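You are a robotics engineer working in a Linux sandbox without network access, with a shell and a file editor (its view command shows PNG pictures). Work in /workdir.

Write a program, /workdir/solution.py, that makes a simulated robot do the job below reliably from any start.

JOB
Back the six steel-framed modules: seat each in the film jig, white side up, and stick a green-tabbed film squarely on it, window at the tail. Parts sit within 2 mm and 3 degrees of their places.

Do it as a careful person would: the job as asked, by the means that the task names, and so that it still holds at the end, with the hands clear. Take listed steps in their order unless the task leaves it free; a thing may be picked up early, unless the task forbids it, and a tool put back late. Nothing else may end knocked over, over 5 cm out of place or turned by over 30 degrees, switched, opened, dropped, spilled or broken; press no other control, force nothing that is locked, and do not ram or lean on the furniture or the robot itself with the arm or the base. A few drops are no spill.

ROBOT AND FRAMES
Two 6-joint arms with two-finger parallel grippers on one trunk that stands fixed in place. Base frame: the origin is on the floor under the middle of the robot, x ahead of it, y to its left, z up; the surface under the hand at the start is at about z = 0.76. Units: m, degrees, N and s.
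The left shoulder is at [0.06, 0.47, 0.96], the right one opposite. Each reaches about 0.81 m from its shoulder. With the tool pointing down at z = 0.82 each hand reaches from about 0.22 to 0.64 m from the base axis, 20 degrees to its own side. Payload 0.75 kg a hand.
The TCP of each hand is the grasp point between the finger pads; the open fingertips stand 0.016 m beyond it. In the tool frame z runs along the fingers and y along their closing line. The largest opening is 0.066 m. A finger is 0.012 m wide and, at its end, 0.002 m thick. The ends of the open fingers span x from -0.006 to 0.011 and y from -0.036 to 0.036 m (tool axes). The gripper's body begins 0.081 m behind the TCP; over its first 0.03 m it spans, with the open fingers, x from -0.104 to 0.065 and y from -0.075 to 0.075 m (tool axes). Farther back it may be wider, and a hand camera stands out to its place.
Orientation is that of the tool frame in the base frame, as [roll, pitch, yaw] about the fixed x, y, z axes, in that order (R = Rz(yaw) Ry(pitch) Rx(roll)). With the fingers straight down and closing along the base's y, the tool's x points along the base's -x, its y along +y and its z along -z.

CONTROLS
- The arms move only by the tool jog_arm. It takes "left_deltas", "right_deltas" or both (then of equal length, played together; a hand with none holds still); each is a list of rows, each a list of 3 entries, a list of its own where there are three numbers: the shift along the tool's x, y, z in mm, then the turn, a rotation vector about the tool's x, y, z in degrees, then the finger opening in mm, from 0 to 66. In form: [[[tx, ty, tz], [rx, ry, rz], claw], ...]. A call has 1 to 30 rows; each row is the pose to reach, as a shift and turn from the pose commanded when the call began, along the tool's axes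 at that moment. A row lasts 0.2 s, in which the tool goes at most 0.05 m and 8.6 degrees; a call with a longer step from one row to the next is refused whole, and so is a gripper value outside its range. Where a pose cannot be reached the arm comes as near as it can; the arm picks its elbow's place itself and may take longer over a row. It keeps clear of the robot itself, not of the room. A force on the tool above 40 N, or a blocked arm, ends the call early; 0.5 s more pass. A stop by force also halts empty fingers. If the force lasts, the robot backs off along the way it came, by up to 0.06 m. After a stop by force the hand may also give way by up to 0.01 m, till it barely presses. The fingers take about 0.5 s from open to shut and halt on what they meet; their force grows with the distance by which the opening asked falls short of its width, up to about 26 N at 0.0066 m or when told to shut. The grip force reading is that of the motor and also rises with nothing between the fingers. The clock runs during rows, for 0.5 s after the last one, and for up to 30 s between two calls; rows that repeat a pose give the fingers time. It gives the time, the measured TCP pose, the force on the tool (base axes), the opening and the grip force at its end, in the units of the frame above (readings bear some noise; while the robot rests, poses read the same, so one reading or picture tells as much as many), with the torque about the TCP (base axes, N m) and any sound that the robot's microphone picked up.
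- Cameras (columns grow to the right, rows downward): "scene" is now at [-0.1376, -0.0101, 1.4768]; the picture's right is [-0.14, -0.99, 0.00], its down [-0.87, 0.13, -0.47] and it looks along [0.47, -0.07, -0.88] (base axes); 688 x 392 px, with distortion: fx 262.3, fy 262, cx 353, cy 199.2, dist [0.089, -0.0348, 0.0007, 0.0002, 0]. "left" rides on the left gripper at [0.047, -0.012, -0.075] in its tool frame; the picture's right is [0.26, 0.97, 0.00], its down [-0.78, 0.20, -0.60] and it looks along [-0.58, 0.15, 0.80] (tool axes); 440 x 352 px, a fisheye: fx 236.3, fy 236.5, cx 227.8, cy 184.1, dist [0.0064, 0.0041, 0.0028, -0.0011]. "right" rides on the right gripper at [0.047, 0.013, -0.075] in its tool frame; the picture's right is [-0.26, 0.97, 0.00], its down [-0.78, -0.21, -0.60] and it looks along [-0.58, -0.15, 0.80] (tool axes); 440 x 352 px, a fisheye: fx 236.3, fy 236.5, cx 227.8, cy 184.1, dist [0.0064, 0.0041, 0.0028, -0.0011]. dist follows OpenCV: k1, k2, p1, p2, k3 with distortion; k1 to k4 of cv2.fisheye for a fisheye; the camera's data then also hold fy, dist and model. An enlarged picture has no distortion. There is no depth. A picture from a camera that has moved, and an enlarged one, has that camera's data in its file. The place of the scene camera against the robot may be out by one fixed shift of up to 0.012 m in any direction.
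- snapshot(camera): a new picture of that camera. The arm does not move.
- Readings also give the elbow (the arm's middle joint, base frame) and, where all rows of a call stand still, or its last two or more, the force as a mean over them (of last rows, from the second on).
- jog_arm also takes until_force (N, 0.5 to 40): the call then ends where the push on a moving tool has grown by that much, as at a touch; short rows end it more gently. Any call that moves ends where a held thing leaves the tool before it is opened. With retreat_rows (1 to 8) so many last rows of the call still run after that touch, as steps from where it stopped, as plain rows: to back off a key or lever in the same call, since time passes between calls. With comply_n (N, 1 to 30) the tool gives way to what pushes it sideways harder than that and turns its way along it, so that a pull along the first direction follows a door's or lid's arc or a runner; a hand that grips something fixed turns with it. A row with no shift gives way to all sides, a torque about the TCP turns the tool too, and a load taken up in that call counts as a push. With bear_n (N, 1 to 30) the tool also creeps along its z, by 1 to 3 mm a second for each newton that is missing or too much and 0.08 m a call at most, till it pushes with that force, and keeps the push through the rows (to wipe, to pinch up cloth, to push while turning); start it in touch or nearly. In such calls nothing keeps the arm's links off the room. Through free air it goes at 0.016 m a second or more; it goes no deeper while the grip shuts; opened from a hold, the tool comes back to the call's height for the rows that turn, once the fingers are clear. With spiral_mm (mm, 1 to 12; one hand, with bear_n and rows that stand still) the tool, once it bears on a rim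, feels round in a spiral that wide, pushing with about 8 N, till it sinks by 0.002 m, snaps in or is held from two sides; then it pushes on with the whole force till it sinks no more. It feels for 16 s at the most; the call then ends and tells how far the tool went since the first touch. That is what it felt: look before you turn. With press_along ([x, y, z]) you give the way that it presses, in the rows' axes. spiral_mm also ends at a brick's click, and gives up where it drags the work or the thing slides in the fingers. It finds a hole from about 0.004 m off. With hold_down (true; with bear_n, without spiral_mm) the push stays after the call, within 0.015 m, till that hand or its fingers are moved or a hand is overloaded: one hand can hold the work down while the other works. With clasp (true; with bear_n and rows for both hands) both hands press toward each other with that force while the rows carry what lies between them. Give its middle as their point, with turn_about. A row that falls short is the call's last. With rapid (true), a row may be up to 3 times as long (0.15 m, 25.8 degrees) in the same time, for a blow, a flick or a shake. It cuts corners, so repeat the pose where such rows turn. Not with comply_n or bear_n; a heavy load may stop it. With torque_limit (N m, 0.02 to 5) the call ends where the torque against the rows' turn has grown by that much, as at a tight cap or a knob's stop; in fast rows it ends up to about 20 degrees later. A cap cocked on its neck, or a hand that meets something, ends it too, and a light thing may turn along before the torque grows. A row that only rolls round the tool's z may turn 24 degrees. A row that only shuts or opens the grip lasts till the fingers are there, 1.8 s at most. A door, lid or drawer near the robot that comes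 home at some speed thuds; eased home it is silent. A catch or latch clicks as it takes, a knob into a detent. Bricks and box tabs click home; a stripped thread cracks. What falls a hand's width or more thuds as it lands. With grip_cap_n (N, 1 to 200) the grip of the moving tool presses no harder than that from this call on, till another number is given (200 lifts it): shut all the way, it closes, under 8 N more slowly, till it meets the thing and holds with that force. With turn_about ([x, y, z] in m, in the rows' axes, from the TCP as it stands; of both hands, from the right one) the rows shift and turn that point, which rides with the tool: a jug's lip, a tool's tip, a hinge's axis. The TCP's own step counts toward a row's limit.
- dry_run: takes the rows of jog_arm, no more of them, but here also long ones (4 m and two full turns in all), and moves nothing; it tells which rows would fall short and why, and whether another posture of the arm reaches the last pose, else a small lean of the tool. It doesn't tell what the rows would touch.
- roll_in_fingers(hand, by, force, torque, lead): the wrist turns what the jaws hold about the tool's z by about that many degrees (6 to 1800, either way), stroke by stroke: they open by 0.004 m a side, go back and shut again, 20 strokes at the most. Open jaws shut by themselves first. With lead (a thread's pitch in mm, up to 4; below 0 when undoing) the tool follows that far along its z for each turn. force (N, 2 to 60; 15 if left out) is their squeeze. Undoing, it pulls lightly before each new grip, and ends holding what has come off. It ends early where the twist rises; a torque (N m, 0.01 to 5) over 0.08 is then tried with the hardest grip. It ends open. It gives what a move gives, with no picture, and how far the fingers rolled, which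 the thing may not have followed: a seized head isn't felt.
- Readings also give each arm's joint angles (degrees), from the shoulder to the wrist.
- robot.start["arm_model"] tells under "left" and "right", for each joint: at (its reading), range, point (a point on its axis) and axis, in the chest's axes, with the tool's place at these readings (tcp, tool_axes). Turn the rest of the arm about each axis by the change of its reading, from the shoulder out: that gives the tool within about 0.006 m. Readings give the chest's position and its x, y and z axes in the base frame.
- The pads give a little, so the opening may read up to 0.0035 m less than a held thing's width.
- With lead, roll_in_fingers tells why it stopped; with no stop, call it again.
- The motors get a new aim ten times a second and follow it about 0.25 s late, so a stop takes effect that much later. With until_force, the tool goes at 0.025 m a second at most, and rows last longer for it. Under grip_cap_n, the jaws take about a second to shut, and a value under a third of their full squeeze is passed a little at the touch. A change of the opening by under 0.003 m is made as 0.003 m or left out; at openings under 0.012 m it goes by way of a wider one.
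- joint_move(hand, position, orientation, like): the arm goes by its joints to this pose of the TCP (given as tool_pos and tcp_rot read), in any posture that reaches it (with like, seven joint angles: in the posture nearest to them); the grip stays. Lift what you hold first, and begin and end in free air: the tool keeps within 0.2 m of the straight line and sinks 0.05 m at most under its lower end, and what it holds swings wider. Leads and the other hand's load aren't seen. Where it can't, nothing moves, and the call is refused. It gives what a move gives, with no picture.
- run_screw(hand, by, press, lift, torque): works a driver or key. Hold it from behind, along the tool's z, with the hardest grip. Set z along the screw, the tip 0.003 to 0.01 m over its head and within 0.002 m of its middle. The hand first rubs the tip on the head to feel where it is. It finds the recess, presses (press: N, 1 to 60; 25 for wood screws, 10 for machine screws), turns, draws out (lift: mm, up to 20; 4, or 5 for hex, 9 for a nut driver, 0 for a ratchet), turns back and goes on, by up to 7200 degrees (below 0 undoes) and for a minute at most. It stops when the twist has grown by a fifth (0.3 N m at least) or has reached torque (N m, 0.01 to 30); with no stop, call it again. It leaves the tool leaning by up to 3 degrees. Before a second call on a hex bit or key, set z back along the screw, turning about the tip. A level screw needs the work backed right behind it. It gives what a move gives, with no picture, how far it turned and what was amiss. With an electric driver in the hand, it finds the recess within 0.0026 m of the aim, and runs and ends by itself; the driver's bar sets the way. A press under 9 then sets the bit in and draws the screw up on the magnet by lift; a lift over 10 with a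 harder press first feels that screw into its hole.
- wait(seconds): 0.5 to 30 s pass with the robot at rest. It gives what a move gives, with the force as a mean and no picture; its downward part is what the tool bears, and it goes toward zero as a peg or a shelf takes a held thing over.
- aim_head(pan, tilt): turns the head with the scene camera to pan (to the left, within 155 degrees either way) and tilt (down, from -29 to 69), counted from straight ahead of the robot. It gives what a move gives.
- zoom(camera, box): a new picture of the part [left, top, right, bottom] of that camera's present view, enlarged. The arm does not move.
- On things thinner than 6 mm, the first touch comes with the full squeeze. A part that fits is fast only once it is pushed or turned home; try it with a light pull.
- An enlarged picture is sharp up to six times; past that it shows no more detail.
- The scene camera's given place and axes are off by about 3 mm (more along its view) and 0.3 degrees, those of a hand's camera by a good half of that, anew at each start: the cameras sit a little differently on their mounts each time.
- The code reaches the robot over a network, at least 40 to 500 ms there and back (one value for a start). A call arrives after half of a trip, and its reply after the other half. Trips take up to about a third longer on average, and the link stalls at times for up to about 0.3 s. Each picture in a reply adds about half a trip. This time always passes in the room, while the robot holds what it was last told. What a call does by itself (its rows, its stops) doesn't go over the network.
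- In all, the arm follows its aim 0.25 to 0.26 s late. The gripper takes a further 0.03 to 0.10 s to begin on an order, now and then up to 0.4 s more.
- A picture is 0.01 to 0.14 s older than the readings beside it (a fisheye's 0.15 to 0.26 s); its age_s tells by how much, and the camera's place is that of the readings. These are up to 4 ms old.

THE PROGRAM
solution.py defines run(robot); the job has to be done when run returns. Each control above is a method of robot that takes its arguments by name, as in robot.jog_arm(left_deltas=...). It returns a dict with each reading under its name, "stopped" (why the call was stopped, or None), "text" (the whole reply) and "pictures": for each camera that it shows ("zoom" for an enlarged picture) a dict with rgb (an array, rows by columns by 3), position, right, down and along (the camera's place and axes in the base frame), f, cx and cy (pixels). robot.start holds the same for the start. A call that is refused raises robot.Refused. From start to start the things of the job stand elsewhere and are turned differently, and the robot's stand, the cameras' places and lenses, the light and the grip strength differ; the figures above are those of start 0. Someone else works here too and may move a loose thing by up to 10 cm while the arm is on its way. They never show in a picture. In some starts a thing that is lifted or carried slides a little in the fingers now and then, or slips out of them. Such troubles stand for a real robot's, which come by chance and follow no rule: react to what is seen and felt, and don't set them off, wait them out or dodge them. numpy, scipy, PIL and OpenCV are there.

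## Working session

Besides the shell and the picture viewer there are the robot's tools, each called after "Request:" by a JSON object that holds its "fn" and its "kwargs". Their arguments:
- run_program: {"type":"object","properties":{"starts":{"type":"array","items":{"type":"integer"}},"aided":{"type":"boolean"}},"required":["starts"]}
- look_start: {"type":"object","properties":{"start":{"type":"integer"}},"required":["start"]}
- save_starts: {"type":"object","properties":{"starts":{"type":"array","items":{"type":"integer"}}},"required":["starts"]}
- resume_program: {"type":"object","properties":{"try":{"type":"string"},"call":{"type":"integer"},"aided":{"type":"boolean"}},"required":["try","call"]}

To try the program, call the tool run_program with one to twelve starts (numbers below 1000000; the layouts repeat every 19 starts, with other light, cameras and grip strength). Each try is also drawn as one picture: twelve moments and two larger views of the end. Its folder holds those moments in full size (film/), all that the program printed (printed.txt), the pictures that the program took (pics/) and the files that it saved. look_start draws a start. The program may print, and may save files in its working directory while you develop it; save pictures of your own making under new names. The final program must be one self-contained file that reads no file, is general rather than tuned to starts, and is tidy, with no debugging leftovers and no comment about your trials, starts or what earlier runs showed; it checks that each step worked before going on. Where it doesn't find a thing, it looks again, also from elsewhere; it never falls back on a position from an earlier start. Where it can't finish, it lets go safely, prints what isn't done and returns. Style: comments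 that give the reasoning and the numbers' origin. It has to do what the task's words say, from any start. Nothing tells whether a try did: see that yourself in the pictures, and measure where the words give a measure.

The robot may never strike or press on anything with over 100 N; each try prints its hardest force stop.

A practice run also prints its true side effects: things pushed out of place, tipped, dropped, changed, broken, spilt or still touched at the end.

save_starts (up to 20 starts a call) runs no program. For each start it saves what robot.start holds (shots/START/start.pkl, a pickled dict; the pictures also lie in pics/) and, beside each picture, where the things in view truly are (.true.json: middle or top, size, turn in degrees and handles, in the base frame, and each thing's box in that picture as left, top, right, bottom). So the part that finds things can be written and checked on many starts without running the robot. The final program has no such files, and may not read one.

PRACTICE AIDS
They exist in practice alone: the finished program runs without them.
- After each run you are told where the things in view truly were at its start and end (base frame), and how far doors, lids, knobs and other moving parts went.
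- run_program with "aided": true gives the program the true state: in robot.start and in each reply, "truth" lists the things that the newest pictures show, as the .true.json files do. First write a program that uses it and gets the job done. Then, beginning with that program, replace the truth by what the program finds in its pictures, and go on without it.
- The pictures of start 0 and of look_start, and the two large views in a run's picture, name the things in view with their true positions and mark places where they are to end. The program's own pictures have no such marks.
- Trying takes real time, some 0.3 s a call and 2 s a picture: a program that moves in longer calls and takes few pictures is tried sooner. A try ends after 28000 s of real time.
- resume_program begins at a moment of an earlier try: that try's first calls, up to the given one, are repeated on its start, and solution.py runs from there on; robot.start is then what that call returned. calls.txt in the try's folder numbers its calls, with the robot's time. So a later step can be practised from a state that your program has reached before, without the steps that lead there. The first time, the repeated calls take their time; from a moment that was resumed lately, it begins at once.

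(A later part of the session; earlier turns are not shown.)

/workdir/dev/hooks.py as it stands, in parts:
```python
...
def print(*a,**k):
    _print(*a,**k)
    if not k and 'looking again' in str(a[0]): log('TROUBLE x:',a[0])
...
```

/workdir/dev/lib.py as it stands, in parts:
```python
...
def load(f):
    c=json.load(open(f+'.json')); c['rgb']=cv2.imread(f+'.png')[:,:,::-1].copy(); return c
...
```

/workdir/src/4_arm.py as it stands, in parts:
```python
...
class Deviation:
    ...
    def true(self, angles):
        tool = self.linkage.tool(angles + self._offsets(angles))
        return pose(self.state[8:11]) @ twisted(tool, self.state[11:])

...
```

```bash
cd /workdir && cat dev/s.sh; cat dev/hooks.py; dev/s.sh 042_start67 | head -120
```

```text
#!/bin/bash
# compact story of a run
python3 - "$@" <<'P'
import sys,re
for run in sys.argv[1:]:
    out=[]
    for l in open(f'/workdir/runs/{run}/log.txt'):
        w=l.replace('[',' ').replace(']',' ').split()
        if len(w)<2: continue
        t=int(float(w[0]))
        if w[1]=='pick': out.append(f"\n{t} {w[2][0].upper()}{w[3][0]}({float(w[4]):.0f},{float(w[5]):.0f},{float(w[6]):.0f})t{w[11]}"+(f"x{w[13]}" if w[3]=='module' else '')+(' slide' if 'slide' in l else '')+(' lean' if 'lean' in l else ''))
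        elif w[1]=='put': out.append(f">{w[2]}"+('b' if w[2]!='None' and w[3]=='0' and 'f(' in out[-1] else '')+('~' if abs(float(w[7]))+abs(float(w[8]))>1 and w[2]!='None' else ''))
        elif w[1]=='CHECK': out.append('ok' if w[2]=='True' else 'BAD('+','.join(w[3:])+')')
        elif w[1]=='press': out.append('P')
        elif w[1]=='PICK': out.append('GIVEUP')
        elif w[1]=='TROUBLE': out.append(f'\n{t} !! '+l.split(':',1)[1].strip()[:70])
        elif w[1]=='SURVEY': out.append(f"\n{t} SURVEY {w[2]} {''.join(w[3:9])}")
        elif w[1]=='END': out.append(f'\n{t} END')
    s=' '.join(out)
    s=re.sub(r'ok( P ok)? \n(?=\d+ [LR])',r'ok | ',s)
    print('==',run,s)
P

# ---- DEV ONLY
import pickle, time, traceback
np.set_printoptions(linewidth=220,precision=1,suppress=True)
def tw(t): return np.r_[t[:3]*1000,t[3:]/DEG]
def pp(T): return np.r_[T[:3,3]*1000,Rotation.from_matrix(T[:3,:3]).as_euler('xyz',degrees=True)]
LOG=open('log.txt','w'); NOW=[0.0]; N=[0]; TRUTH={}
def log(*a):
    print(f'{NOW[0]:6.1f}',*a,file=LOG,flush=True)
def draw(view,items,scale=2):
    im=cv2.resize(np.clip(view.rgb,0,255).astype(np.uint8)[:,:,::-1],None,fx=scale,fy=scale,interpolation=cv2.INTER_CUBIC)
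    h=cv2.resize(view.hidden,None,fx=scale,fy=scale,interpolation=cv2.INTER_NEAREST)>0; im[h,0]=np.minimum(im[h,0].astype(int)+40,255)
    for shape,T in items:
        i,px,n,sp=view._silhouette(shape,T)
        if len(i)==0: continue
        d,ok=view._edges(px,apply(T,shape.points[i])[:,2],n,shape.colour[i],2.5)
        for u,o,dd in zip(px,ok,d): cv2.circle(im,tuple(np.round((u+.5)*scale-.5).astype(int)),1 if scale>1 else 0,((0,255,0) if abs(dd)<1 else (0,255,255)) if o else (255,0,255),-1)
    return im
def save(v,items,name):
    N[0]+=1; cv2.imwrite(f'o{N[0]:03d}_{name}.jpg',draw(v,items),[cv2.IMWRITE_JPEG_QUALITY,80]); return f'o{N[0]:03d}'
def wrap(cls,name):
    def deco(f):
        old=getattr(cls,name); setattr(cls,name,lambda self,*a,**k: f(old,self,*a,**k))
    return deco
FITS=[]; TOUCH=[False]
@wrap(Arm,'press')
def _(old,self,n):
    TOUCH[0]=True; old(self,n); TOUCH[0]=False
_lies=lies_at
def lies_at(view,kind,T):
    FITS.clear(); r=_lies(view,kind,T); sh,f=bestfit()
    if f.share>.3: log('     lies',kind.name,r,'%.2f m%.2f'%(f.share,view.match(sh,f.pose[None])[0]),tw(twist_between(T,f.pose)))
    return r
@wrap(View,'fit')
def _(old,self,shape,*a,**k):
    r=old(self,shape,*a,**k); FITS.append((shape,r)); return r
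def bestfit(key='share'):
    shape,f=max(FITS,key=lambda x:getattr(x[1],key)); return shape,f
@wrap(Arm,'_read')
def _(old,self,reply):
    old(self,reply); NOW[0]=reply['time_s']
@wrap(Arm,'_jog')
def _(old,self,commands):
    q0,c0=self.angles,self.command
    try:
        old(self,commands)
        with open('jogs.pkl','ab') as f: pickle.dump((self.side,q0,c0,np.array(commands),self.angles,self.part.kind.name if self.part else None,self.lags.copy(),TOUCH[0],list(self.reply[self.side+'_force']),NOW[0]),f)
    except Trouble:
        log('   STOP',self.reply['stopped'],'DRY',DRY[0][:300]); raise
    if 'reach' in self.reply['text']: log('   REACH',[l for l in self.reply['text'].split('\n') if 'reach' in l])
    snd=[v for k,v in self.reply.items() if 'sound' in k or 'heard' in k]
    if snd and snd[0]: log('   sound',snd)
@wrap(Arm,'line')
def _(old,self,goal,touching=False):
    TOUCH[0]=touching; old(self,goal,touching); TOUCH[0]=False; m=(apply(self.pose,TIP)-apply(goal,TIP))*1000
    log('      line','T' if touching else ' ',m,'turn %.1f'%(norm(twist_between(goal,self.pose)[3:])/DEG),'F',np.array(self.reply[self.side+'_force']))
@wrap(Arm,'travel')
def _(old,self,goal,lack):
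    old(self,goal,lack); log('      travel',self.side,pp(goal),(apply(self.pose,TIP)-apply(goal,TIP))*1000,'q',self.angles/DEG)
@wrap(Arm,'grip')
def _(old,self,claw):
    old(self,claw); log('      grip',claw,'%.1f'%self.opening,self.reply[self.side+'_grip_force'],'F',np.array(self.reply[self.side+'_force']))
@wrap(Arm,'calibrate')
def _(old,self,view):
    FITS.clear(); M=self.mount; C=view.camera; r=old(self,view); sh,f=bestfit(); log('   calibrate',self.side,'%.2f'%f.share,r,tw(twist_between(self.__dict__.setdefault('m0',M),inverse(f.pose)@C)),save(view,[(sh,self.pose)],'cal')); return r
@wrap(Hand,'sight_jig')
def _(old,self,view,reach):
    FITS.clear(); P=self.pose; r=old(self,view,reach); sh,f=bestfit('length')
    log('    jig',r>0,'%.2f %d'%(f.share,f.length),'tip moved',(apply(self.pose,TIP)-apply(P,TIP))*1000,tw(twist_between(P,self.pose))[3:],
        save(view,[(JIG,self.bench.jig if r else f.pose)]+([(self.part.kind.shape,self.part.pose)] if self.part else []),'jig')); return r
@wrap(Hand,'sight')
def _(old,self,view,part,learn=False):
    FITS.clear(); P=self.pose; cam=view.camera; T=part.pose
    try: old(self,view,part,learn)
    finally:
        sh,f=bestfit(); Q=view.camera@inverse(cam)@f.pose
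        log('    sight',part.kind.name,'%.2f %d m%.2f'%(f.share,f.length,view.match(sh,Q[None])[0]),'off',tw(twist_between(T,f.pose)),'now',pp(Q),'tip moved',(apply(self.pose,TIP)-apply(P,TIP))*1000,save(view,[(sh,Q)],'see'))
@wrap(Hand,'sight_held')
def _(old,self,view):
    FITS.clear(); G=self.held
    try: old(self,view)
    finally:
        sh,f=bestfit(); log('    held','%.2f %d m%.2f'%(f.share,f.length,view.match(sh,f.pose[None])[0]),'w %.1f'%self.opening,self.reply[self.side+'_grip_force'],'slip',tw(twist_between(self.pose@G,f.pose)),save(view,[(sh,f.pose)],'held') if f.share<0.55 or norm(twist_between(self.pose@G,f.pose)[:3])>.002 else '')
@wrap(Hand,'check')
def _(old,self,part,nest):
    m=tw(twist_between(self.bench.seat(nest),part.pose))
    try: old(self,part,nest)
    except Trouble: log('  CHECK',False,m); raise
    log('  CHECK',True,m)
@wrap(Hand,'pick')
def _(old,self,start,grasp):
    log(' pick',self.side,start.part.kind.name,pp(start.held),'tilt %.0f x %.0f'%(np.degrees(np.arcsin(grasp[2,0])),apply(grasp,TIP)[0]*1000),'' if start.slide is None else 'slide %s'%(start.slide[:2]*1000),'lean' if start.leaning else ''); r=old(self,start,grasp)
    if not r: log('  PICK GIVEN UP')
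    return r
@wrap(Hand,'put')
def _(old,self,place):
    log(' put',place.nest,place.level,pp(place.held)); return old(self,place)
@wrap(Hand,'align')
def _(old,self,place,goal,within):
    r=old(self,place,goal,within); log('   ALIGN',r,tw(twist_between(goal()@self.held,self.pose@self.held)),'h %.1f'%(((self.pose@self.held)[2,3]-place.pose[2,3])*1000)); return r
@wrap(Hand,'press_on')
def _(old,self,film,tool):
    log(' press',self.side,film.nest,pp(tool)); return old(self,film,tool)
@wrap(Job,'survey')
def _(old,self):
    t=time.process_time(); old(self); log('SURVEY',len(self.bench.parts),self.bench.levels(),'spots',[len(s) for s in self.bench.spots.values()],'cpu %.1f'%(time.process_time()-t),'jig',pp(self.bench.jig),'tall',[p*1000 for p in self.overview.tall])
    for p in self.bench.loose(): log('     ',p.kind.name,pp(p.pose))
@wrap(Overview,'find_liner')
def _(old,self,films):
    FITS.clear(); r=old(self,films); sh,f=bestfit(); log('LINER',r is not None,'%.2f'%f.share,pp(inverse(self.jig)@f.pose)); return r
@wrap(Overview,'find_parts')
def _(old,self,known,enough,bars):
    parts,views=old(self,known,enough,bars)
    for v in views[:4]: save(v,[(p.kind.shape,p.pose) for p in parts],'survey')
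    return parts,views
@wrap(Job,'search_by_hand')
def _(old,self):
    log('HANDSEARCH'); r=old(self); log('HANDSEARCH',r,[(p.kind.name,pp(p.pose)) for p in self.bench.loose()]); return r
@wrap(Job,'recover')
def _(old,self):
    old(self)
_print=print
def print(*a,**k):
    _print(*a,**k)
    if not k and 'looking again' in str(a[0]): log('TROUBLE x:',a[0])
@wrap(Job,'step')
def _(old,self):
    if self.steps>=STEPS: return False
    return old(self)
_run=run
DRY=['']
class Spy:
    def __init__(s,r): s.r=r
    def __getattr__(s,n): return getattr(s.r,n)
    def dry_run(s,**k):
        r=s.r.dry_run(**k); DRY[0]=r['text']; return r
def run(robot):
    robot=Spy(robot); Job.MOST_SURVEYS=12
    try: _run(robot)
    finally: log('END cpu %.0f'%time.process_time())
== 042_start67 
3 SURVEY 12 (0,0,0,0,0,0) 
3 SURVEY 12 (0,0,0,0,0,0) 
69 Lm(521,203,779)t10x7 >5 ok | 134 Lm(393,198,781)t34x11 >4 ok | 175 Lm(519,288,777)t10x7 >1 ok | 281 Rm(402,-4,785)t20x8 >0 ok | 346 Lm(515,372,778)t20x8 >1 ok | 408 Rm(404,-4,786)t20x8 >3 ok | 481 Lm(389,281,782)t10x7 >1 ok | 533 Lm(389,367,778)t10x2 >2 ok | 601 Rf(503,-173,774)t10 >0 ok | 670 Rf(421,-276,774)t45 >5 ok | 767 Rf(472,-389,773)t10 >3 ok | 831 Rf(536,-258,775)t27 slide >4 ok | 921 Rf(363,-360,774)t27 slide >2 ok | 1032 Rf(372,-185,775)t10 slide >1 
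1085 !! the film is not in the fingers as it should be; looking again 
1112 SURVEY 12 (2,1,2,2,2,2) 
1112 Rf(409,-3,789)t27 >1 ok P ok 
1202 SURVEY 12 (2,2,2,2,2,2) 
1202 END
```

```bash
cd /workdir && for s in 66 69 70 71 72; do echo "== $s"; grep -B4 -A8 "CHECK False" runs/042_start$s/log.txt | cut -c1-220 | grep -v "travel\|line"; done; echo; awk '$1>1030 && $1<1115' runs/042_start67/log.txt | cut -c1-220
```

```text
== 66
 298.9     jig True 0.92 1239 tip moved [ 0.2 -0.2 -0. ] [ 0.  -0.1  0. ] o045
 298.9     sight module 0.63 1057 m0.82 off [-0.5  0.1 -0.3  2.6  0.2  0.3] now [ 527.4 -141.2  784.7    2.6    0.2    0. ] tip moved [0. 0. 0.] o046
 298.9   CHECK False [-0.5  0.1 -0.3  2.6  0.2  0.3]
 298.9 TROUBLE x: the module in nest 4 does not seem to be seated; looking again
 312.8      lies module True 0.76 m0.95 [ 0.   0.3  0.   1.7  0.9 -0.1]
 312.8      lies module True 0.79 m0.72 [ 0.5  0.2  0.   0.7  0.2 -0.1]
 312.8      lies module True 0.72 m0.95 [ 0.6  0.3  0.   0.9  0.5 -0. ]
 312.8 SURVEY 12 (0, 1, 0, 1, 1, 0) spots [10, 48] cpu 3.3 jig [475.3 -53.1 782.    0.    0.   -0.2] tall [array([ 759.5, -482.8,  845. ]), array([644.6, 101.8, 845. ])]
 312.8       film [ 422.1 -207.6  774.8    0.4    1.3 -172.5]
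--
 412.0     jig True 0.87 1261 tip moved [ 0.   0.2 -0.3] [ 0.1 -0.   0. ] o062
 412.0     sight module 0.65 1094 m0.79 off [-0.1  0.1 -2.2 -1.1  2.3  0. ] now [528.5  34.8 782.8  -1.1   2.3  -0.2] tip moved [0. 0. 0.] o063
 412.0   CHECK False [-0.1  0.1 -2.2 -1.1  2.3  0. ]
 412.0 TROUBLE x: the module in nest 6 does not seem to be seated; looking again
 425.6      lies module True 0.76 m0.95 [ 0.   0.3  0.   1.6  1.  -0.1]
 425.6      lies module False 0.64 m0.92 [ 0.6 -0.2 -0.   1.8  1.7 -0. ]
 425.6      lies module True 0.79 m0.72 [ 0.5  0.2  0.   0.8  0.2 -0.1]
 425.6      lies module True 0.71 m0.94 [ 0.5  0.3  0.   0.9  0.5 -0. ]
 425.6      lies module True 0.61 m0.90 [ 0.4 -0.  -0.   1.5  1.3 -0.2]
== 69
 382.3     jig True 0.84 1370 tip moved [-0.2 -0.3  0.3] [-0.1 -0.1  0. ] o053
 382.3     sight module 0.71 1151 m0.90 off [-0.   0.2 -1.5 -0.1  2.9  0.2] now [505.1   0.2 783.5  -0.1   2.9   0.1] tip moved [0. 0. 0.] o054
 382.3   CHECK False [-0.   0.2 -1.5 -0.1  2.9  0.2]
 382.3 TROUBLE x: the module in nest 2 does not seem to be seated; looking again
 399.4      lies module True 0.77 m0.70 [ 0.4 -0.1 -0.   0.6  0.1 -0. ]
 399.4      lies module True 0.78 m0.70 [ 0.6 -0.3 -0.   0.5 -0.1 -0. ]
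 399.4      lies module True 0.78 m0.80 [ 0.5 -0.1 -0.   1.1  0.3  0.6]
 399.4      lies module True 0.66 m0.76 [ 0.1  0.2 -0.   1.1  0.4 -0. ]
 399.4 SURVEY 12 (0, 1, 1, 0, 1, 1) spots [12, 48] cpu 3.0 jig [558.1  -0.1 782.    0.    0.   -0.2] tall [array([ 830.9, -667.6,  845. ]), array([ 814.2, -425.2,  845. ]), array([716.9, 152.5, 845. ])]
== 70
 154.7     jig True 0.96 1236 tip moved [ 0.3 -0.1 -0.1] [ 0.  -0.1 -0.1] o024
 154.7     sight module 0.61 1025 m0.86 off [ 0.4 -0.3 -0.9  1.   2.9  0.1] now [516.3   8.8 784.1   1.    2.9   0.3] tip moved [0. 0. 0.] o025
 154.7   CHECK False [ 0.4 -0.3 -0.9  1.   2.9  0.1]
 154.7 TROUBLE x: the module in nest 4 does not seem to be seated; looking again
 169.2      lies module True 0.77 m0.71 [ 0.6 -0.4 -0.   0.7  0.1  0.1]
 169.2      lies module True 0.74 m0.70 [ 0.4 -0.1 -0.   0.8  0.2 -0.4]
 169.2 SURVEY 12 (0, 0, 0, 1, 1, 0) spots [12, 48] cpu 3.7 jig [462.5  96.9 782.    0.    0.    0.2] tall [array([ 752.2, -576.5,  845. ]), array([ 738.8, -338.8,  845. ]), array([ 741.1, -595.6,  845. ]), array([ 688.7,
 169.2       module [532.2 483.7 778.6  -0.3  -0.1 179.8]
 169.2       module [533.1 400.9 776.6  -0.3   0.7 175.5]
== 71
 321.4     jig True 0.84 1247 tip moved [ 0.1 -0.1  0.3] [ 0.1  0.  -0. ] o053
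 321.4     sight module 0.59 969 m0.87 off [-0.1 -0.3 -0.6  1.8  1.9  0.4] now [301.8  87.7 784.4   1.8   1.9   0.6] tip moved [0. 0. 0.] o054
 321.4   CHECK False [-0.1 -0.3 -0.6  1.8  1.9  0.4]
 321.4 TROUBLE x: the module in nest 3 does not seem to be seated; looking again
 330.8      lies module True 0.87 m0.90 [ 0.1 -0.1 -0.   0.8 -0.2  0.4]
 330.8      lies module True 0.76 m0.90 [ 0.   0.3  0.  -1.  -0.8 -0. ]
 330.8      lies module True 0.65 m0.91 [-0.1 -0.1  0.  -1.   0.   0. ]
 330.8      lies module True 0.74 m0.70 [ 0.5 -0.1  0.   0.7 -0.2  0. ]
 330.8      lies module True 0.62 m0.88 [ 0.3 -0.2  0.   0.6  0.9  0.1]
== 72
 114.6     jig True 0.93 1259 tip moved [-0.1  0.1 -0.3] [ 0.1 -0.  -0.1] o019
 114.6     sight module 0.58 977 m0.89 off [ 0.1  0.3 -1.  -3.6 -1.2  0.2] now [506.6   0.3 784.   -3.7  -1.2   0.5] tip moved [0. 0. 0.] o020
 114.6   CHECK False [ 0.1  0.3 -1.  -3.6 -1.2  0.2]
 114.6 TROUBLE x: the module in nest 5 does not seem to be seated; looking again
 129.2      lies module True 0.73 m0.69 [ 0.2 -0.3 -0.   1.2  0.2  0.5]
 129.2 SURVEY 12 (0, 0, 0, 0, 1, 0) spots [12, 48] cpu 3.9 jig [453.5  -0.3 782.    0.    0.    0.3] tall [array([ 726. , -422.7,  845. ]), array([613.6, 153.5, 845. ])]
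 129.2       module [511.1 291.6 778.7  -0.1   0.2 177.6]
 129.2       module [ 510.4  206.7  781.1    0.1    0.5 -179.8]
 129.2       module [ 510.6  376.4  777.4   -0.1    0.4 -178.5]

1031.6       travel left [ 298.6  452.  1032.1  176.3   -1.   175.2] [-0.   0.1  1.5] q [ -4.8 101.  106.6   0.   84.3  -5. ]
1032.6  pick right film [ 371.5 -184.9  775.3    0.8   -0.   -84. ] tilt 10 x -35 slide [ 49.7 -49.3] 
1044.5       travel right [ 357.7 -151.4  844.8  180.   -10.8    6. ] [0.3 0.5 0.8] q [  48.5   56.2   91.    -7.3   49.8 -128.4]
1044.5     sight film 0.77 885 m0.76 off [ 0.1  1.3 -0.3 -0.3 -0.  -0.2] now [ 372.4 -184.9  775.1    0.5   -0.1  -84.2] tip moved [-0.4 -0.   0.1] o119
1047.7       line   [-0.1  0.6 -0.1] turn 0.1 F [-2.  -3.1  2.9]
1047.7     sight film 0.76 804 m0.63 off [-0.1  0.1  0.2  0.5  0.   0.1] now [ 372.4 -184.8  775.4    1.    -0.   -84.1] tip moved [0. 0. 0.] o120
1051.4       line T [0.  0.1 0.7] turn 0.9 F [-0.7 -2.7  4.2]
1053.8       grip 0 0.0 32.5 F [ 0.  -0.4  3.8]
1060.3       line T [-5.   6.   0.1] turn 0.5 F [-9.3 -4.6  5.2]
1062.5       line T [-1.4  1.9  0.1] turn 0.7 F [1.8 1.4 0.1]
1065.0       line T [-0.4 -0.7 -0.2] turn 0.4 F [ 2.9  2.4 -6.1]
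1067.0       line   [1.  0.5 1.2] turn 0.9 F [ 5.4  4.4 -4. ]
1067.0     held 0.97 805 m0.62 w 0.0 32.8 slip [-0.1 -0.5 -0.5 -1.1  0.2  0.4] 
1067.0  put 1 1 [403.2  -3.3 785.    0.    0.    0.1]
1085.4       travel right [368.2  -9.1 843.  179.3 -10.3  89.8] [-1.5  0.4 -1.7] q [ 52.5  35.8  55.1   9.8  64.4 142.2]
1085.4     held 0.10 106 m0.30 w 0.0 25.6 slip [-0.1  0.4  1.5 -2.2 -0.7 -1.2] o121
1085.4 TROUBLE x: the film is not in the fingers as it should be; looking again
1088.5       line   [-0.7 -0.1 -1.1] turn 0.2 F [ 0.9  1.4 -6.4]
1093.2       travel right [ 385.3 -223.1  822.5  179.2  -10.3   89.8] [-0.1  0.3  0.7] q [ 31.6  56.8  97.3  15.3  46.  115.8]
1096.6       line T [-0.2 -0.   0.4] turn 0.9 F [-3.2 -3.   2.8]
1099.1       grip 16 16.0 0.0 F [-0.2 -1.1  1.6]
1101.8       line T [0.6 0.3 0.4] turn 0.6 F [ 4.2  2.6 -5.2]
1104.2       line   [-0.7 -0.3 -1.2] turn 0.8 F [ 2.5  2.1 -5.2]
1110.9       travel right [ 298.2 -457.4 1029.  -176.9    2.5 -177.2] [-1.8 -0.7  1.2] q [  4.6 101.5 106.9   0.1  84.3   4.4]
1112.0      lies film True 0.78 m0.92 [ 0.7 -0.8  0.  -0.1  0.6 -0.3]
1112.0      lies film False 0.76 m0.86 [ 8.1 -0.3  0.1 -3.7 -4.6 12. ]
1112.0      lies module False 0.48 m0.28 [ 1.  -0.4 -0.   1.3  0.1 -0.1]
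1112.0      lies film True 0.80 m0.92 [ 0.8 -0.5 -0.  -0.6  0.5 -0.1]
1112.0      lies film True 0.79 m0.93 [ 0.2 -0.2 -0.   0.1  0.3 -0.2]
1112.0      lies film True 0.84 m0.94 [ 0.2  0.  -0.  -0.   0.4  0.2]
1112.0      lies film True 0.81 m0.94 [ 1.4  0.3 -0.  -0.   0.   0.6]
1112.0 SURVEY 12 (2, 1, 2, 2, 2, 2) spots [8, 48] cpu 1.2 jig [456.2  -3.2 782.    0.    0.    0.1] tall [array([ 718.1, -420.9,  845. ]), array([606.8, 148.3, 845. ])]
1112.0       film [408.7  -3.3 789.1  -3.8  -3.8  12.5]
1112.0  pick right film [408.7  -3.3 789.1  -3.8  -3.8  12.5] tilt 27 x -35  
```

```bash
cd /workdir && for s in 66 67 68 69 70 71 72 73 74 75; do grep "CHECK" runs/042_start$s/log.txt | wc -l; done; dev/s.sh 042_start66 042_start68 042_start69 042_start70 042_start71 042_start72 042_start73 042_start74 042_start75 | cut -c1-900
```

```text
21
20
18
20
18
19
20
22
19
18
== 042_start66 
3 SURVEY 12 (0,0,0,0,0,0) 
3 SURVEY 12 (0,0,0,0,0,0) 
55 Lm(401,163,778)t27x10 >1 ok | 94 Lm(530,158,775)t-0x5 >2 ok | 144 Rm(422,35,785)t27x10 >4 ok | 199 Lm(534,243,774)t10x7 >2 ok | 257 Rm(422,35,784)t27x10 >3 BAD(-0.5,0.1,-0.3,2.6,0.2,0.3) 
298 !! the module in nest 4 does not seem to be seated; looking again 
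312 SURVEY 12 (0,1,0,1,1,0) 
312 Lm(405,248,777)t10x7 >2 ok | 361 Lm(537,328,774)t20x8 >5 BAD(-0.1,0.1,-2.2,-1.1,2.3,0.) 
412 !! the module in nest 6 does not seem to be seated; looking again 
425 SURVEY 12 (0,1,0,1,1,1) 
425 Rf(422,-208,775)t10 slide >1 ok | 488 Rm(423,35,785)t10x7 >0 ok | 546 Lm(409,332,776)t-0x5 >2 ok | 589 Rf(526,-262,775)t20 >4 ok | 633 Rf(526,-325,774)t27 >5 ok | 711 Rf(535,-425,774)t10 >3 ok | 758 Rf(381,-308,774)t20 slide >2 ok | 842 Rf(378,-404,775)t20 slide >0 ok P ok 
911 SURVEY 12 (2,2,2,2,2,2) 
911 END
== 042_start68 
3 SURVEY 12 (0,0,0,0,0,0) 
3 SURVEY 12 (0,0,0,0,0,0) 
53 Lm(526,307,779)t10x7 >4 ok | 111 Lm(399,307,780)t40x12 >3 ok | 145 Lm(527,392,778)t10x7 >5 ok | 224 Lm(399,391,780)t10x2 >1 ok | 273 Lm(400,477,778)t10x2 >2 ok | 306 Lm(526,475,780)t10x7 >0 ok | 374 Rf(505,-111,774)t27 >3 ok | 438 Lf(416,-110,775)t34 >5 ok | 491 Rf(505,-174,774)t45 >4 ok | 574 Rf(416,-174,774)t45 >2 ok | 646 Rf(386,-286,775)t27 slide >1 ok | 721 Rf(518,-255,774)t10 slide >0 ok P ok 
799 SURVEY 12 (2,2,2,2,2,2) 
799 END
== 042_start69 
4 SURVEY 12 (0,0,0,0,0,0) 
4 SURVEY 12 (0,0,0,0,0,0) 
75 Lm(476,225,781)t40x12 >5 ok | 123 Lm(477,309,781)t45x8 >4~ ok | 170 Lm(477,393,782)t-10x7 >2 ok | 284 Lm(607,394,778)t-0x5 >None 
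326 Lm(478,392,780)t34x11 >1 BAD(-0.,0.2,-1.5,-0.1,2.9,0.2) 
382 !! the module in nest 2 does not seem to be seated; looking again 
399 SURVEY 12 (0,1,1,0,1,1) 
399 Rm(505,0,785)t-30x5 >3 ok | 466 Lm(605,225,778)t20x1 >None 
527 Lm(479,225,780)t-30x5 >1 ok | 588 Rf(609,-209,774)t34 >3 ok | 670 Rf(521,-272,774)t45 >2 ok | 780 Rf(607,-272,776)t45 >4~ ok | 863 Rf(477,-173,776)t-0 slide >0b 
939 Lf(505,-88,783)t40 >5 ok | 1018 Rm(505,-0,785)t-30x10 >0 ok | 1098 Lm(606,309,778)t-0x5 >None 
1154 Lm(476,224,779)t-30x5 >1 ok | 1220 Rf(596,-400,773)t-0 >0 ok | 1297 Rf(472,-368,775)t20 slide >1 ok P ok 
1397 SURVEY 12 (2,2,2,2,2,2) 
1397 END
== 042_start70 
4 SURVEY 12 (0,0,0,0,0,0) 
4 SURVEY 12 (0,0,0,0,0,0) 
58 Lm(531,316,778)t10x7 >4 ok | 115 Lm(400,315,784)t40x12 >3 BAD(0.4,-0.3,-0.9,1.,2.9,0.1) 
154 !! the module in nest 4 does not seem to be seated; looking again 
169 SURVEY 12 (0,0,0,1,1,0) 
169 Lm(533,401,777)t10x7 >5 ok | 235 Lm(402,400,782)t10x2 >1 ok | 289 Lm(406,486,778)t10x2 >2 ok | 333 Lm(532,484,779)t10x7 >0 ok | 389 Rf(427,-175,774)t10 >0 ok | 467 Rf(515,-175,774)t27 >1 ok | 545 Rf(542,-273,774)t27 slide >3 ok | 634 Lf(368,-75,777)t20 slide >2 ok | 704 Rf(513,-102,774)t20 >None 
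763 Lf(427,-114,776)t34 >5 ok | 824 Rf(394,-262,774)t45 slide >4 ok P ok 
920 SURVEY 12 (2,2,2,2,2,2) 
920 END
== 042_start71 
3 SURVEY 12 (0,0,0,0,0,0) 
3 SURVEY 12 (0,0,0,0,0,0) 
55 Lm(404,196,779)t10x2 >5 ok | 100 Lm(278,197,778)t-20x8 >0 ok | 138 Lm(279,282,776)t10x2 >1 ok | 174 Lm(406,281,777)t20x8 >4 ok | 227 Rm(408,-0,785)t20x8 >3 ok | 288 Lm(279,367,776)t20x1 >2 BAD(-0.1,-0.3,-0.6,1.8,1.9,0.4) 
321 !! the module in nest 3 does not seem to be seated; looking again 
330 SURVEY 12 (1,1,1,1,0,1) 
330 Lm(406,366,776)t20x8 >4 ok | 388 Rf(407,-209,775)t10 >4 ok | 457 Rf(319,-272,774)t10 >0 ok | 508 Rf(407,-272,775)t27 >5 ok | 586 Rf(275,-184,775)t10 slide >1 ok | 664 Rf(462,-384,774)t10 slide >3 ok | 731 Rf(278,-372,775)t20 slide >2 ok P ok 
812 SURVEY 12 (2,2,2,2,2,2) 
812 END
== 042_start72 
3 SURVEY 12 (0,0,0,0,0,0) 
3 SURVEY 12 (0,0,0,0,0,0) 
61 Lm(510,207,781)t10x7 GIVEUP 
69 Lm(386,205,779)t40x12 >4 BAD(0.1,0.3,-1.,-3.6,-1.2,0.2) 
114 !! the module in nest 5 does not seem to be seated; looking again 
129 SURVEY 12 (0,0,0,0,1,0) 
129 Lm(510,207,781)t-10x7 GIVEUP 
148 Lm(512,206,779)t10x2 >2 ok | 188 Lm(383,288,782)t40x12 >5 ok | 236 Lm(511,292,779)t20x8 >1 ok | 304 Rm(400,-0,784)t20x8 >0 ok | 357 Lm(511,376,777)t20x8 >1 ok | 435 Rm(400,-1,786)t20x8 >3 ok | 492 Lm(380,371,783)t-0x5 >1 ok | 555 Rf(418,-210,774)t10 >1 ok | 629 Rf(506,-209,775)t45 >5 ok | 711 Rf(506,-272,774)t27 >4 ok | 794 Rf(418,-273,774)t27 >2 ok | 870 Rf(351,-414,768)t10 >0 ok | 919 Rf(560,-377,774)t10 slide >3 ok P ok 
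991 SURVEY 12 (2,2,2,2,2,2) 
991 END
== 042_start73 
3 SURVEY 12 (0,0,0,0,0,0) 
3 SURVEY 12 (0,0,0,0,0,0) 
55 Lm(390,108,780)t40x12 >5 ok | 95 Lm(391,191,782)t10x7 >2 ok | 144 Rm(404,-9,786)t20x8 >4 ok | 195 Lm(520,188,779)t10x7 >2 ok | 250 Rm(403,-8,785)t20x8 >1 ok | 308 Lm(523,273,778)t10x7 >2 ok | 383 Rm(403,-9,784)t10x7 >3 ok | 466 Lm(393,275,782)t10x7 >2 ok | 529 Rf(508,-368,775)t10 >3 ok | 577 Rf(420,-368,775)t27 >5 ok | 626 Rf(367,-266,774)t10 slide >1 ok | 697 Rm(404,-9,785)t10x7 >0 ok | 750 Lm(516,104,780)t-0x5 >2 ok | 807 Rf(525,-475,776)t10 slide >2 ok | 869 Rf(374,-454,774)t10 slide >0 ok | 934 Rf(536,-270,774)t10 slide >4 ok P ok 
1014 SURVEY 12 (2,2,2,2,2,2) 
1014 END
== 042_start74 
3 SURVEY 12 (0,0,0,0,0,0) 
3 SURVEY 12 (0,0,0,0,0,0) 
63 Lm(480,214,781)t10x7 >5 ok | 115 Lm(355,209,780)t40x12 >0 ok | 157 Lm(479,298,778)t10x7 >1 ok | 227 Rm(360,2,786)t20x8 >3 ok | 284 Lm(350,292,782)t-0x5 >1 ok | 343 Lm(348,377,780)t10x2 >2 ok | 391 Lm(474,382,780)t20x8 >4 ok | 489 Rf(434,-188,774)t20 >2 ok | 576 Rf(465,-270,774)t20 >4 ok | 626 Rf(376,-270,775)t34 >5 ok | 708 Rf(490,-357,775)t10 slide >3 ok | 768 Rf(332,-376,774)t20 slide >0 ok | 832 Rf(328,-178,774)t-0 slide >1 ok P ok 
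914 SURVEY 12 (2,2,2,2,2,2) 
914 END
== 042_start75 
3 SURVEY 12 (0,0,0,0,0,0) 
3 SURVEY 12 (0,0,0,0,0,0) 
56 Lm(468,264,777)t10x7 >5 ok | 96 Lm(339,258,781)t-30x5 >3 ok | 151 Lm(337,343,779)t10x2 >1 ok | 189 Lm(463,347,779)t20x8 >4 ok | 243 Lm(335,428,778)t20x1 >2 ok | 296 Rf(343,-108,774)t20 slide >1 ok | 364 Lm(462,432,777)t20x8 >0 ok | 430 Rf(455,-159,774)t45 >5 ok | 500 Rf(366,-222,775)t10 >0 ok | 555 Rf(455,-222,774)t27 >4 ok | 633 Rf(332,-330,775)t27 slide >2 ok | 721 Rf(478,-316,776)t-0 slide >3 ok P ok 
794 SURVEY 12 (2,2,2,2,2,2) 
794 END
```

```bash
cd /workdir && cat runs/03[0-9]_*/printed.txt runs/04*_*/printed.txt 2>/dev/null | sed 's/nest [0-9]/nest N/' | sort | uniq -c | sort -rn | cut -c1-200 | head -40; ls runs/042_start67 | head -20; ls runs/042_start67 | grep -v "^o[0-9]"; awk 'length>100 {print FILENAME": "FNR": "length}' src/*.py
```

```text
     29 All six modules are seated and backed.
     22 the film in nest N does not seem to be seated; looking again
     15 the module in nest N does not seem to be seated; looking again
     12 the module is not in the fingers as it should be; looking again
     12 the jig is not in sight of the head's camera; looking again
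      7 the film does not get square over its module; looking again
      3 a film is held fast; looking again
      2 the film is not in the fingers as it should be; looking again
      2 stopped in row 7 (left hand): the held thing left the tool; the commanded pose is now the measured one; looking again
      2    the film does not get square over its module
      1 time_s: 5.9
      1 tilt 34 h 7 drop [ 0.3  0.  -5.9 -0.2  0.4 -0.1] was [ 0.2 -0. ] hand [ 0.  -0.2 -0.7]
      1 tilt 34 h 4 drop [-0.  -0.  -2.5 -0.2  0.3 -0.1] was [-0.1  0.8] hand [1.3 1.6 4.1]
      1 tilt 34 h 10 drop [ 0.1  0.1 -8.8 -0.2  0.4 -0.1] was [-0.5  0.7] hand [1.8 2.4 8.6]
      1 tilt 20 h 7 drop [ 0.  -0.1 -5.6  0.2  0.2 -0. ] was [-0.4  0.2] hand [-0.2 -0.1  0.2]
      1 tilt 20 h 4 drop [-0.  -0.  -5.8  0.3  0.1 -0. ] was [ 1.  -0.7] hand [-0.1  0.   0. ]
      1 tilt 20 h 10 drop [  0.   -0.  -10.3   0.2   0.2  -0.1] was [ 5.1 -1.1] hand [-0.6 -0.6  0.6]
      1 tilt 10 h 7 drop [ 0.1  0.1 -5.9  0.1  0.1 -0. ] was [-0.4  0.8] hand [0.3 0.1 0.1]
      1 tilt 10 h 4 drop [-0.   0.  -4.   0.1  0.  -0. ] was [-0.3  0.9] hand [-0.1  0.1  0.5]
      1 tilt 10 h 10 drop [ -0.1  -0.  -11.2   0.1   0.1   0. ] was [0.2 0.7] hand [-0.2  0.   0.2]
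      1 tilt 0 h 7 drop [-0.2 -0.2 -5.5  0.1  0.1 -0. ] was [-0.   0.1] hand [-0.7 -0.4  0.2]
      1 tilt 0 h 4 drop [ 0.1  0.  -6.   0.2  0.1 -0. ] was [-0.1  0.5] hand [ 0.  -0.1 -0. ]
      1 tilt 0 h 10 drop [ -0.   -0.1 -12.9   0.1   0.1   0.1] was [ 0.4 -0.6] hand [ 0.  -0.1  0.1]
      1 the way is out of the left hand's reach; looking again
      1 the module can't be put down as it is held; looking again
      1 taken
      1 stopped in row 4 (left hand): the held thing left the tool; the commanded pose is now the measured one; looking again
      1 stopped in row 23 (left hand): the held thing left the tool; the commanded pose is now the measured one; looking again
      1 stopped in row 20 (left hand): the held thing left the tool; the commanded pose is now the measured one; looking again
      1 right_wrist_torque: [0.01, 0.24, 0.0]
      1 right_tool_pos: [0.2999, -0.449, 1.0255]
      1 right_tcp_rot: [-179.8, -1.1, -180.0]
      1 right_mean force: [6.21, 1.16, 2.73]
      1 right_joint angles: [5.0, -21.2, 0.0, 118.1, -0.1, 84.3, 5.0]
      1 right_gripper_width: 0.066
      1 right_grip_force: 0.2
      1 right_force: [6.7, 0.9, 2.5]
      1 right_elbow: [0.007, -0.4749, 1.261]
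      1 module 2 (0, 0) -> [-0.9 -0.2 -0.5 -1.  -1.4 -0. ] t 229.1
      1 module 2 (0, 0) -> [-0.7 -0.1 -0.5 -1.3 -1.2  0.2] t 209.1
calls.txt
film
film.png
jogs.pkl
log.txt
o001_survey.jpg
o002_survey.jpg
o003_survey.jpg
o004_survey.jpg
o005_survey.jpg
o006_survey.jpg
o007_cal.jpg
o008_cal.jpg
o009_jig.jpg
o010_cal.jpg
o011_cal.jpg
o012_jig.jpg
o013_see.jpg
o014_see.jpg
o015_jig.jpg
calls.txt
film
film.png
jogs.pkl
log.txt
pics
printed.txt
solution.py
src/2_shapes.py: 126: 101
src/3_vision.py: 21: 101
src/3_vision.py: 63: 106
src/4_arm.py: 110: 101
src/4_arm.py: 195: 103
src/4_arm.py: 291: 101
src/6_plan.py: 36: 101
src/6_plan.py: 133: 101
src/6_plan.py: 234: 102
src/7_hand.py: 151: 101
src/7_hand.py: 212: 101
src/7_hand.py: 270: 101
```

```bash
cd /workdir && ls shots | head -50; python3 - <<'P'
import json,glob
f=sorted(glob.glob('/workdir/shots/0/pics/*scene*.true.json')+glob.glob('/workdir/shots/0/*scene*.true.json'))
print(f)
d=json.load(open(f[0]))
print(json.dumps(d)[:5000])
P
python3 -m pyflakes --version; python3 -m pycodestyle --version; python3 --version
```

```text
0
1
10
11
12
13
14
15
16
17
18
2
3
4
48
5
57
59
6
7
8
9
['/workdir/shots/0/pics/000_scene.true.json']
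{"time_s": 0.0, "things": [{"name": "steel-framed module", "centre": [0.344, 0.325, 0.779], "size": [0.094, 0.067, 0.003], "yaw": -1.0, "tilt": 0, "foot_top_z": [0.777, 0.78], "box": [210, 170, 235, 198]}, {"name": "green-tabbed film", "centre": [0.361, -0.214, 0.783], "size": [0.073, 0.054, 0.019], "yaw": -136.0, "tilt": 5, "foot_top_z": [0.77, 0.796], "box": [380, 148, 408, 169]}, {"name": "steel-framed module", "centre": [0.347, 0.241, 0.779], "size": [0.094, 0.067, 0.003], "yaw": 0.0, "tilt": 0, "foot_top_z": [0.777, 0.78], "box": [240, 166, 264, 193]}, {"name": "green-tabbed film", "centre": [0.374, -0.322, 0.784], "size": [0.073, 0.054, 0.019], "yaw": 0.0, "tilt": 0, "foot_top_z": [0.774, 0.793], "box": [415, 142, 436, 161]}, {"name": "steel-framed module", "centre": [0.351, 0.158, 0.779], "size": [0.094, 0.067, 0.003], "yaw": 5.0, "tilt": 0, "foot_top_z": [0.777, 0.78], "box": [268, 162, 292, 190]}, {"name": "green-tabbed film", "centre": [0.318, -0.408, 0.784], "size": [0.073, 0.054, 0.019], "yaw": -146.0, "tilt": 0, "foot_top_z": [0.775, 0.794], "box": [442, 150, 471, 173]}, {"name": "steel-framed module", "centre": [0.45, 0.342, 0.779], "size": [0.094, 0.067, 0.003], "yaw": -177.0, "tilt": 0, "foot_top_z": [0.777, 0.78], "box": [211, 143, 233, 169]}, {"name": "green-tabbed film", "centre": [0.462, -0.259, 0.784], "size": [0.073, 0.054, 0.019], "yaw": 0.0, "tilt": 0, "foot_top_z": [0.774, 0.793], "box": [390, 125, 411, 143]}, {"name": "steel-framed module", "centre": [0.453, 0.258, 0.779], "size": [0.094, 0.067, 0.003], "yaw": 179.0, "tilt": 0, "foot_top_z": [0.777, 0.78], "box": [238, 139, 259, 164]}, {"name": "green-tabbed film", "centre": [0.519, -0.352, 0.784], "size": [0.073, 0.054, 0.019], "yaw": 118.0, "tilt": 1, "foot_top_z": [0.775, 0.794], "box": [410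, 108, 433, 128]}, {"name": "steel-framed module", "centre": [0.457, 0.174, 0.779], "size": [0.094, 0.067, 0.003], "yaw": -178.0, "tilt": 0, "foot_top_z": [0.777, 0.78], "box": [263, 136, 285, 161]}, {"name": "green-tabbed film", "centre": [0.463, -0.463, 0.777], "size": [0.073, 0.054, 0.019], "yaw": -65.0, "tilt": 10, "foot_top_z": [0.76, 0.794], "box": [445, 120, 469, 136]}, {"name": "module holder", "centre": [0.4, 0.25, 0.768], "size": [0.244, 0.208, 0.017], "yaw": -88.0, "tilt": 0, "foot_top_z": [0.76, 0.777], "box": [209, 137, 292, 202]}, {"name": "gel pick-up stick", "centre": [0.582, 0.105, 0.822], "size": [0.012, 0.012, 0.108], "yaw": 90.0, "tilt": 0, "foot_top_z": [0.768, 0.876], "box": [285, 95, 294, 118]}, {"name": "tweezer leaf", "centre": [0.582, -0.028, 0.767], "moves": "turns", "axis": [1.0, 0.0, 0.0], "pivot": [0.582, -0.076, 0.763], "now": 5.0, "shut_open": [5.0, 0.0], "box": [314, 116, 343, 119]}, {"name": "plastic tweezers", "centre": [0.582, -0.022, 0.762], "size": [0.115, 0.011, 0.004], "yaw": 90.0, "tilt": 0, "foot_top_z": [0.76, 0.764], "box": [314, 116, 345, 121]}]}
Python 3.13.15
python3.13: No module named pyflakes
python3.13: No module named pycodestyle
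```

```bash
cd /workdir && grep -l "not where" runs/*/printed.txt runs/*/log.txt 2>/dev/null; grep -c . runs/042_start72/log.txt; awk '$1>55 && $1<75 || $1>129 && $1<160' runs/042_start72/log.txt | cut -c1-200; cat runs/042_start72/printed.txt
```

```text
runs/028_start26/printed.txt
runs/028_start31/printed.txt
runs/030_start57/printed.txt
runs/028_start26/log.txt
runs/028_start31/log.txt
runs/030_start57/log.txt
551
  60.1       travel right [ 295.2 -451.6 1029.  -179.4    0.4 -179.9] [-1.4  0.9  1.7] q [  4.7 101.4 106.8   0.3  84.3   4.7]
  61.0  pick left module [ 510.2  206.6  781.3    0.3    0.5 -179.8] tilt 10 x 7  
  67.5       travel left [ 513.7  206.8  838.4 -179.7   -9.5 -179.9] [0.6 0.4 0.1] q [-28.9  30.2  45.6  -2.9  81.6 -29.5]
  67.5     sight module 0.79 1270 m0.94 off [-4.4  1.5 -2.7 -0.7  0.3  0.5] now [ 512.3  206.   779.5   -0.4    0.7 -179.5] tip moved [-2.3  0.9  0.9] o014
  69.7       line   [-1.6  0.8 -2.2] turn 0.3 F [ 8.4 -4.6 -4.3]
  69.7   PICK GIVEN UP
  69.7  pick left module [385.7 204.7 779.4   0.2  -0.6   3.3] tilt 40 x 12  
 129.2      lies module True 0.73 m0.69 [ 0.2 -0.3 -0.   1.2  0.2  0.5]
 129.2 SURVEY 12 (0, 0, 0, 0, 1, 0) spots [12, 48] cpu 3.9 jig [453.5  -0.3 782.    0.    0.    0.3] tall [array([ 726. , -422.7,  845. ]), array([613.6, 153.5, 845. ])]
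 129.2       module [511.1 291.6 778.7  -0.1   0.2 177.6]
 129.2       module [ 510.4  206.7  781.1    0.1    0.5 -179.8]
 129.2       module [ 510.6  376.4  777.4   -0.1    0.4 -178.5]
 129.2       module [382.7 288.  781.5   0.4  -0.2  -1.2]
 129.2       module [380.  371.2 783.1   0.4   0.   -2.3]
 129.2       film [ 559.7 -376.8  774.2    0.6    0.8   44.1]
 129.2       film [ 505.7 -209.   774.6    0.3    0.1    0.4]
 129.2       film [ 506.4 -272.2  774.2    0.2    0.1    0.3]
 129.2       film [ 417.7 -209.5  774.5    0.2    0.1    0.3]
 129.2       film [ 418.1 -272.6  774.3   -0.2    0.     0.4]
 129.2       film [ 350.8 -414.2  767.5   -0.7    0.3  -70.1]
 129.2  pick left module [ 510.4  206.7  781.1    0.1    0.5 -179.8] tilt -10 x 7  
 146.7       travel left [505.9 206.7 839.5 179.8   9.5   0.2] [ 1.2  0.8 -0. ] q [-29.4  31.5  47.8  -2.5  80.4 150.3]
 146.7     sight module 0.76 1248 m0.97 off [-3.   0.8 -3.  -2.  -0.9  0. ] now [ 512.1  206.   779.2   -1.6   -0.5 -179.8] tip moved [-1.3  0.3  1.1] o024
 148.9       line   [-1.2 -0.2 -2.3] turn 0.5 F [ 6.5 -3.2 -4.3]
 148.9   PICK GIVEN UP
 148.9  pick left module [ 512.1  206.   779.2   -1.6   -0.5 -179.8] tilt 10 x 2  
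 153.2       travel left [ 499.6  205.1  836.4 -178.4   -9.5   -0.1] [-0.5 -0.1 -0.2] q [-34.3  42.4  69.2  10.2  55.4 140.2]
 153.2     sight module 0.75 1191 m0.95 off [-0.2  0.1  0.8 -2.5  2.8  0.7] now [ 512.1  205.8  779.6   -3.9    2.1 -179.4] tip moved [ 0.   0.  -0.3] o025
 155.6       line   [-0.1 -0.4  0.2] turn 1.0 F [-5.2  3.9  1.7]
 155.6     sight module 0.74 1151 m0.96 off [-0.1 -0.1 -0.   0.9 -0.3 -0. ] now [ 512.2  205.9  779.6   -3.1    1.8 -179.4] tip moved [0. 0. 0.] o026
 158.8       line T [ 0.1  0.3 -0.9] turn 0.3 F [ 2.  -1.7  3.5]
the module in nest 5 does not seem to be seated; looking again
All six modules are seated and backed.
```

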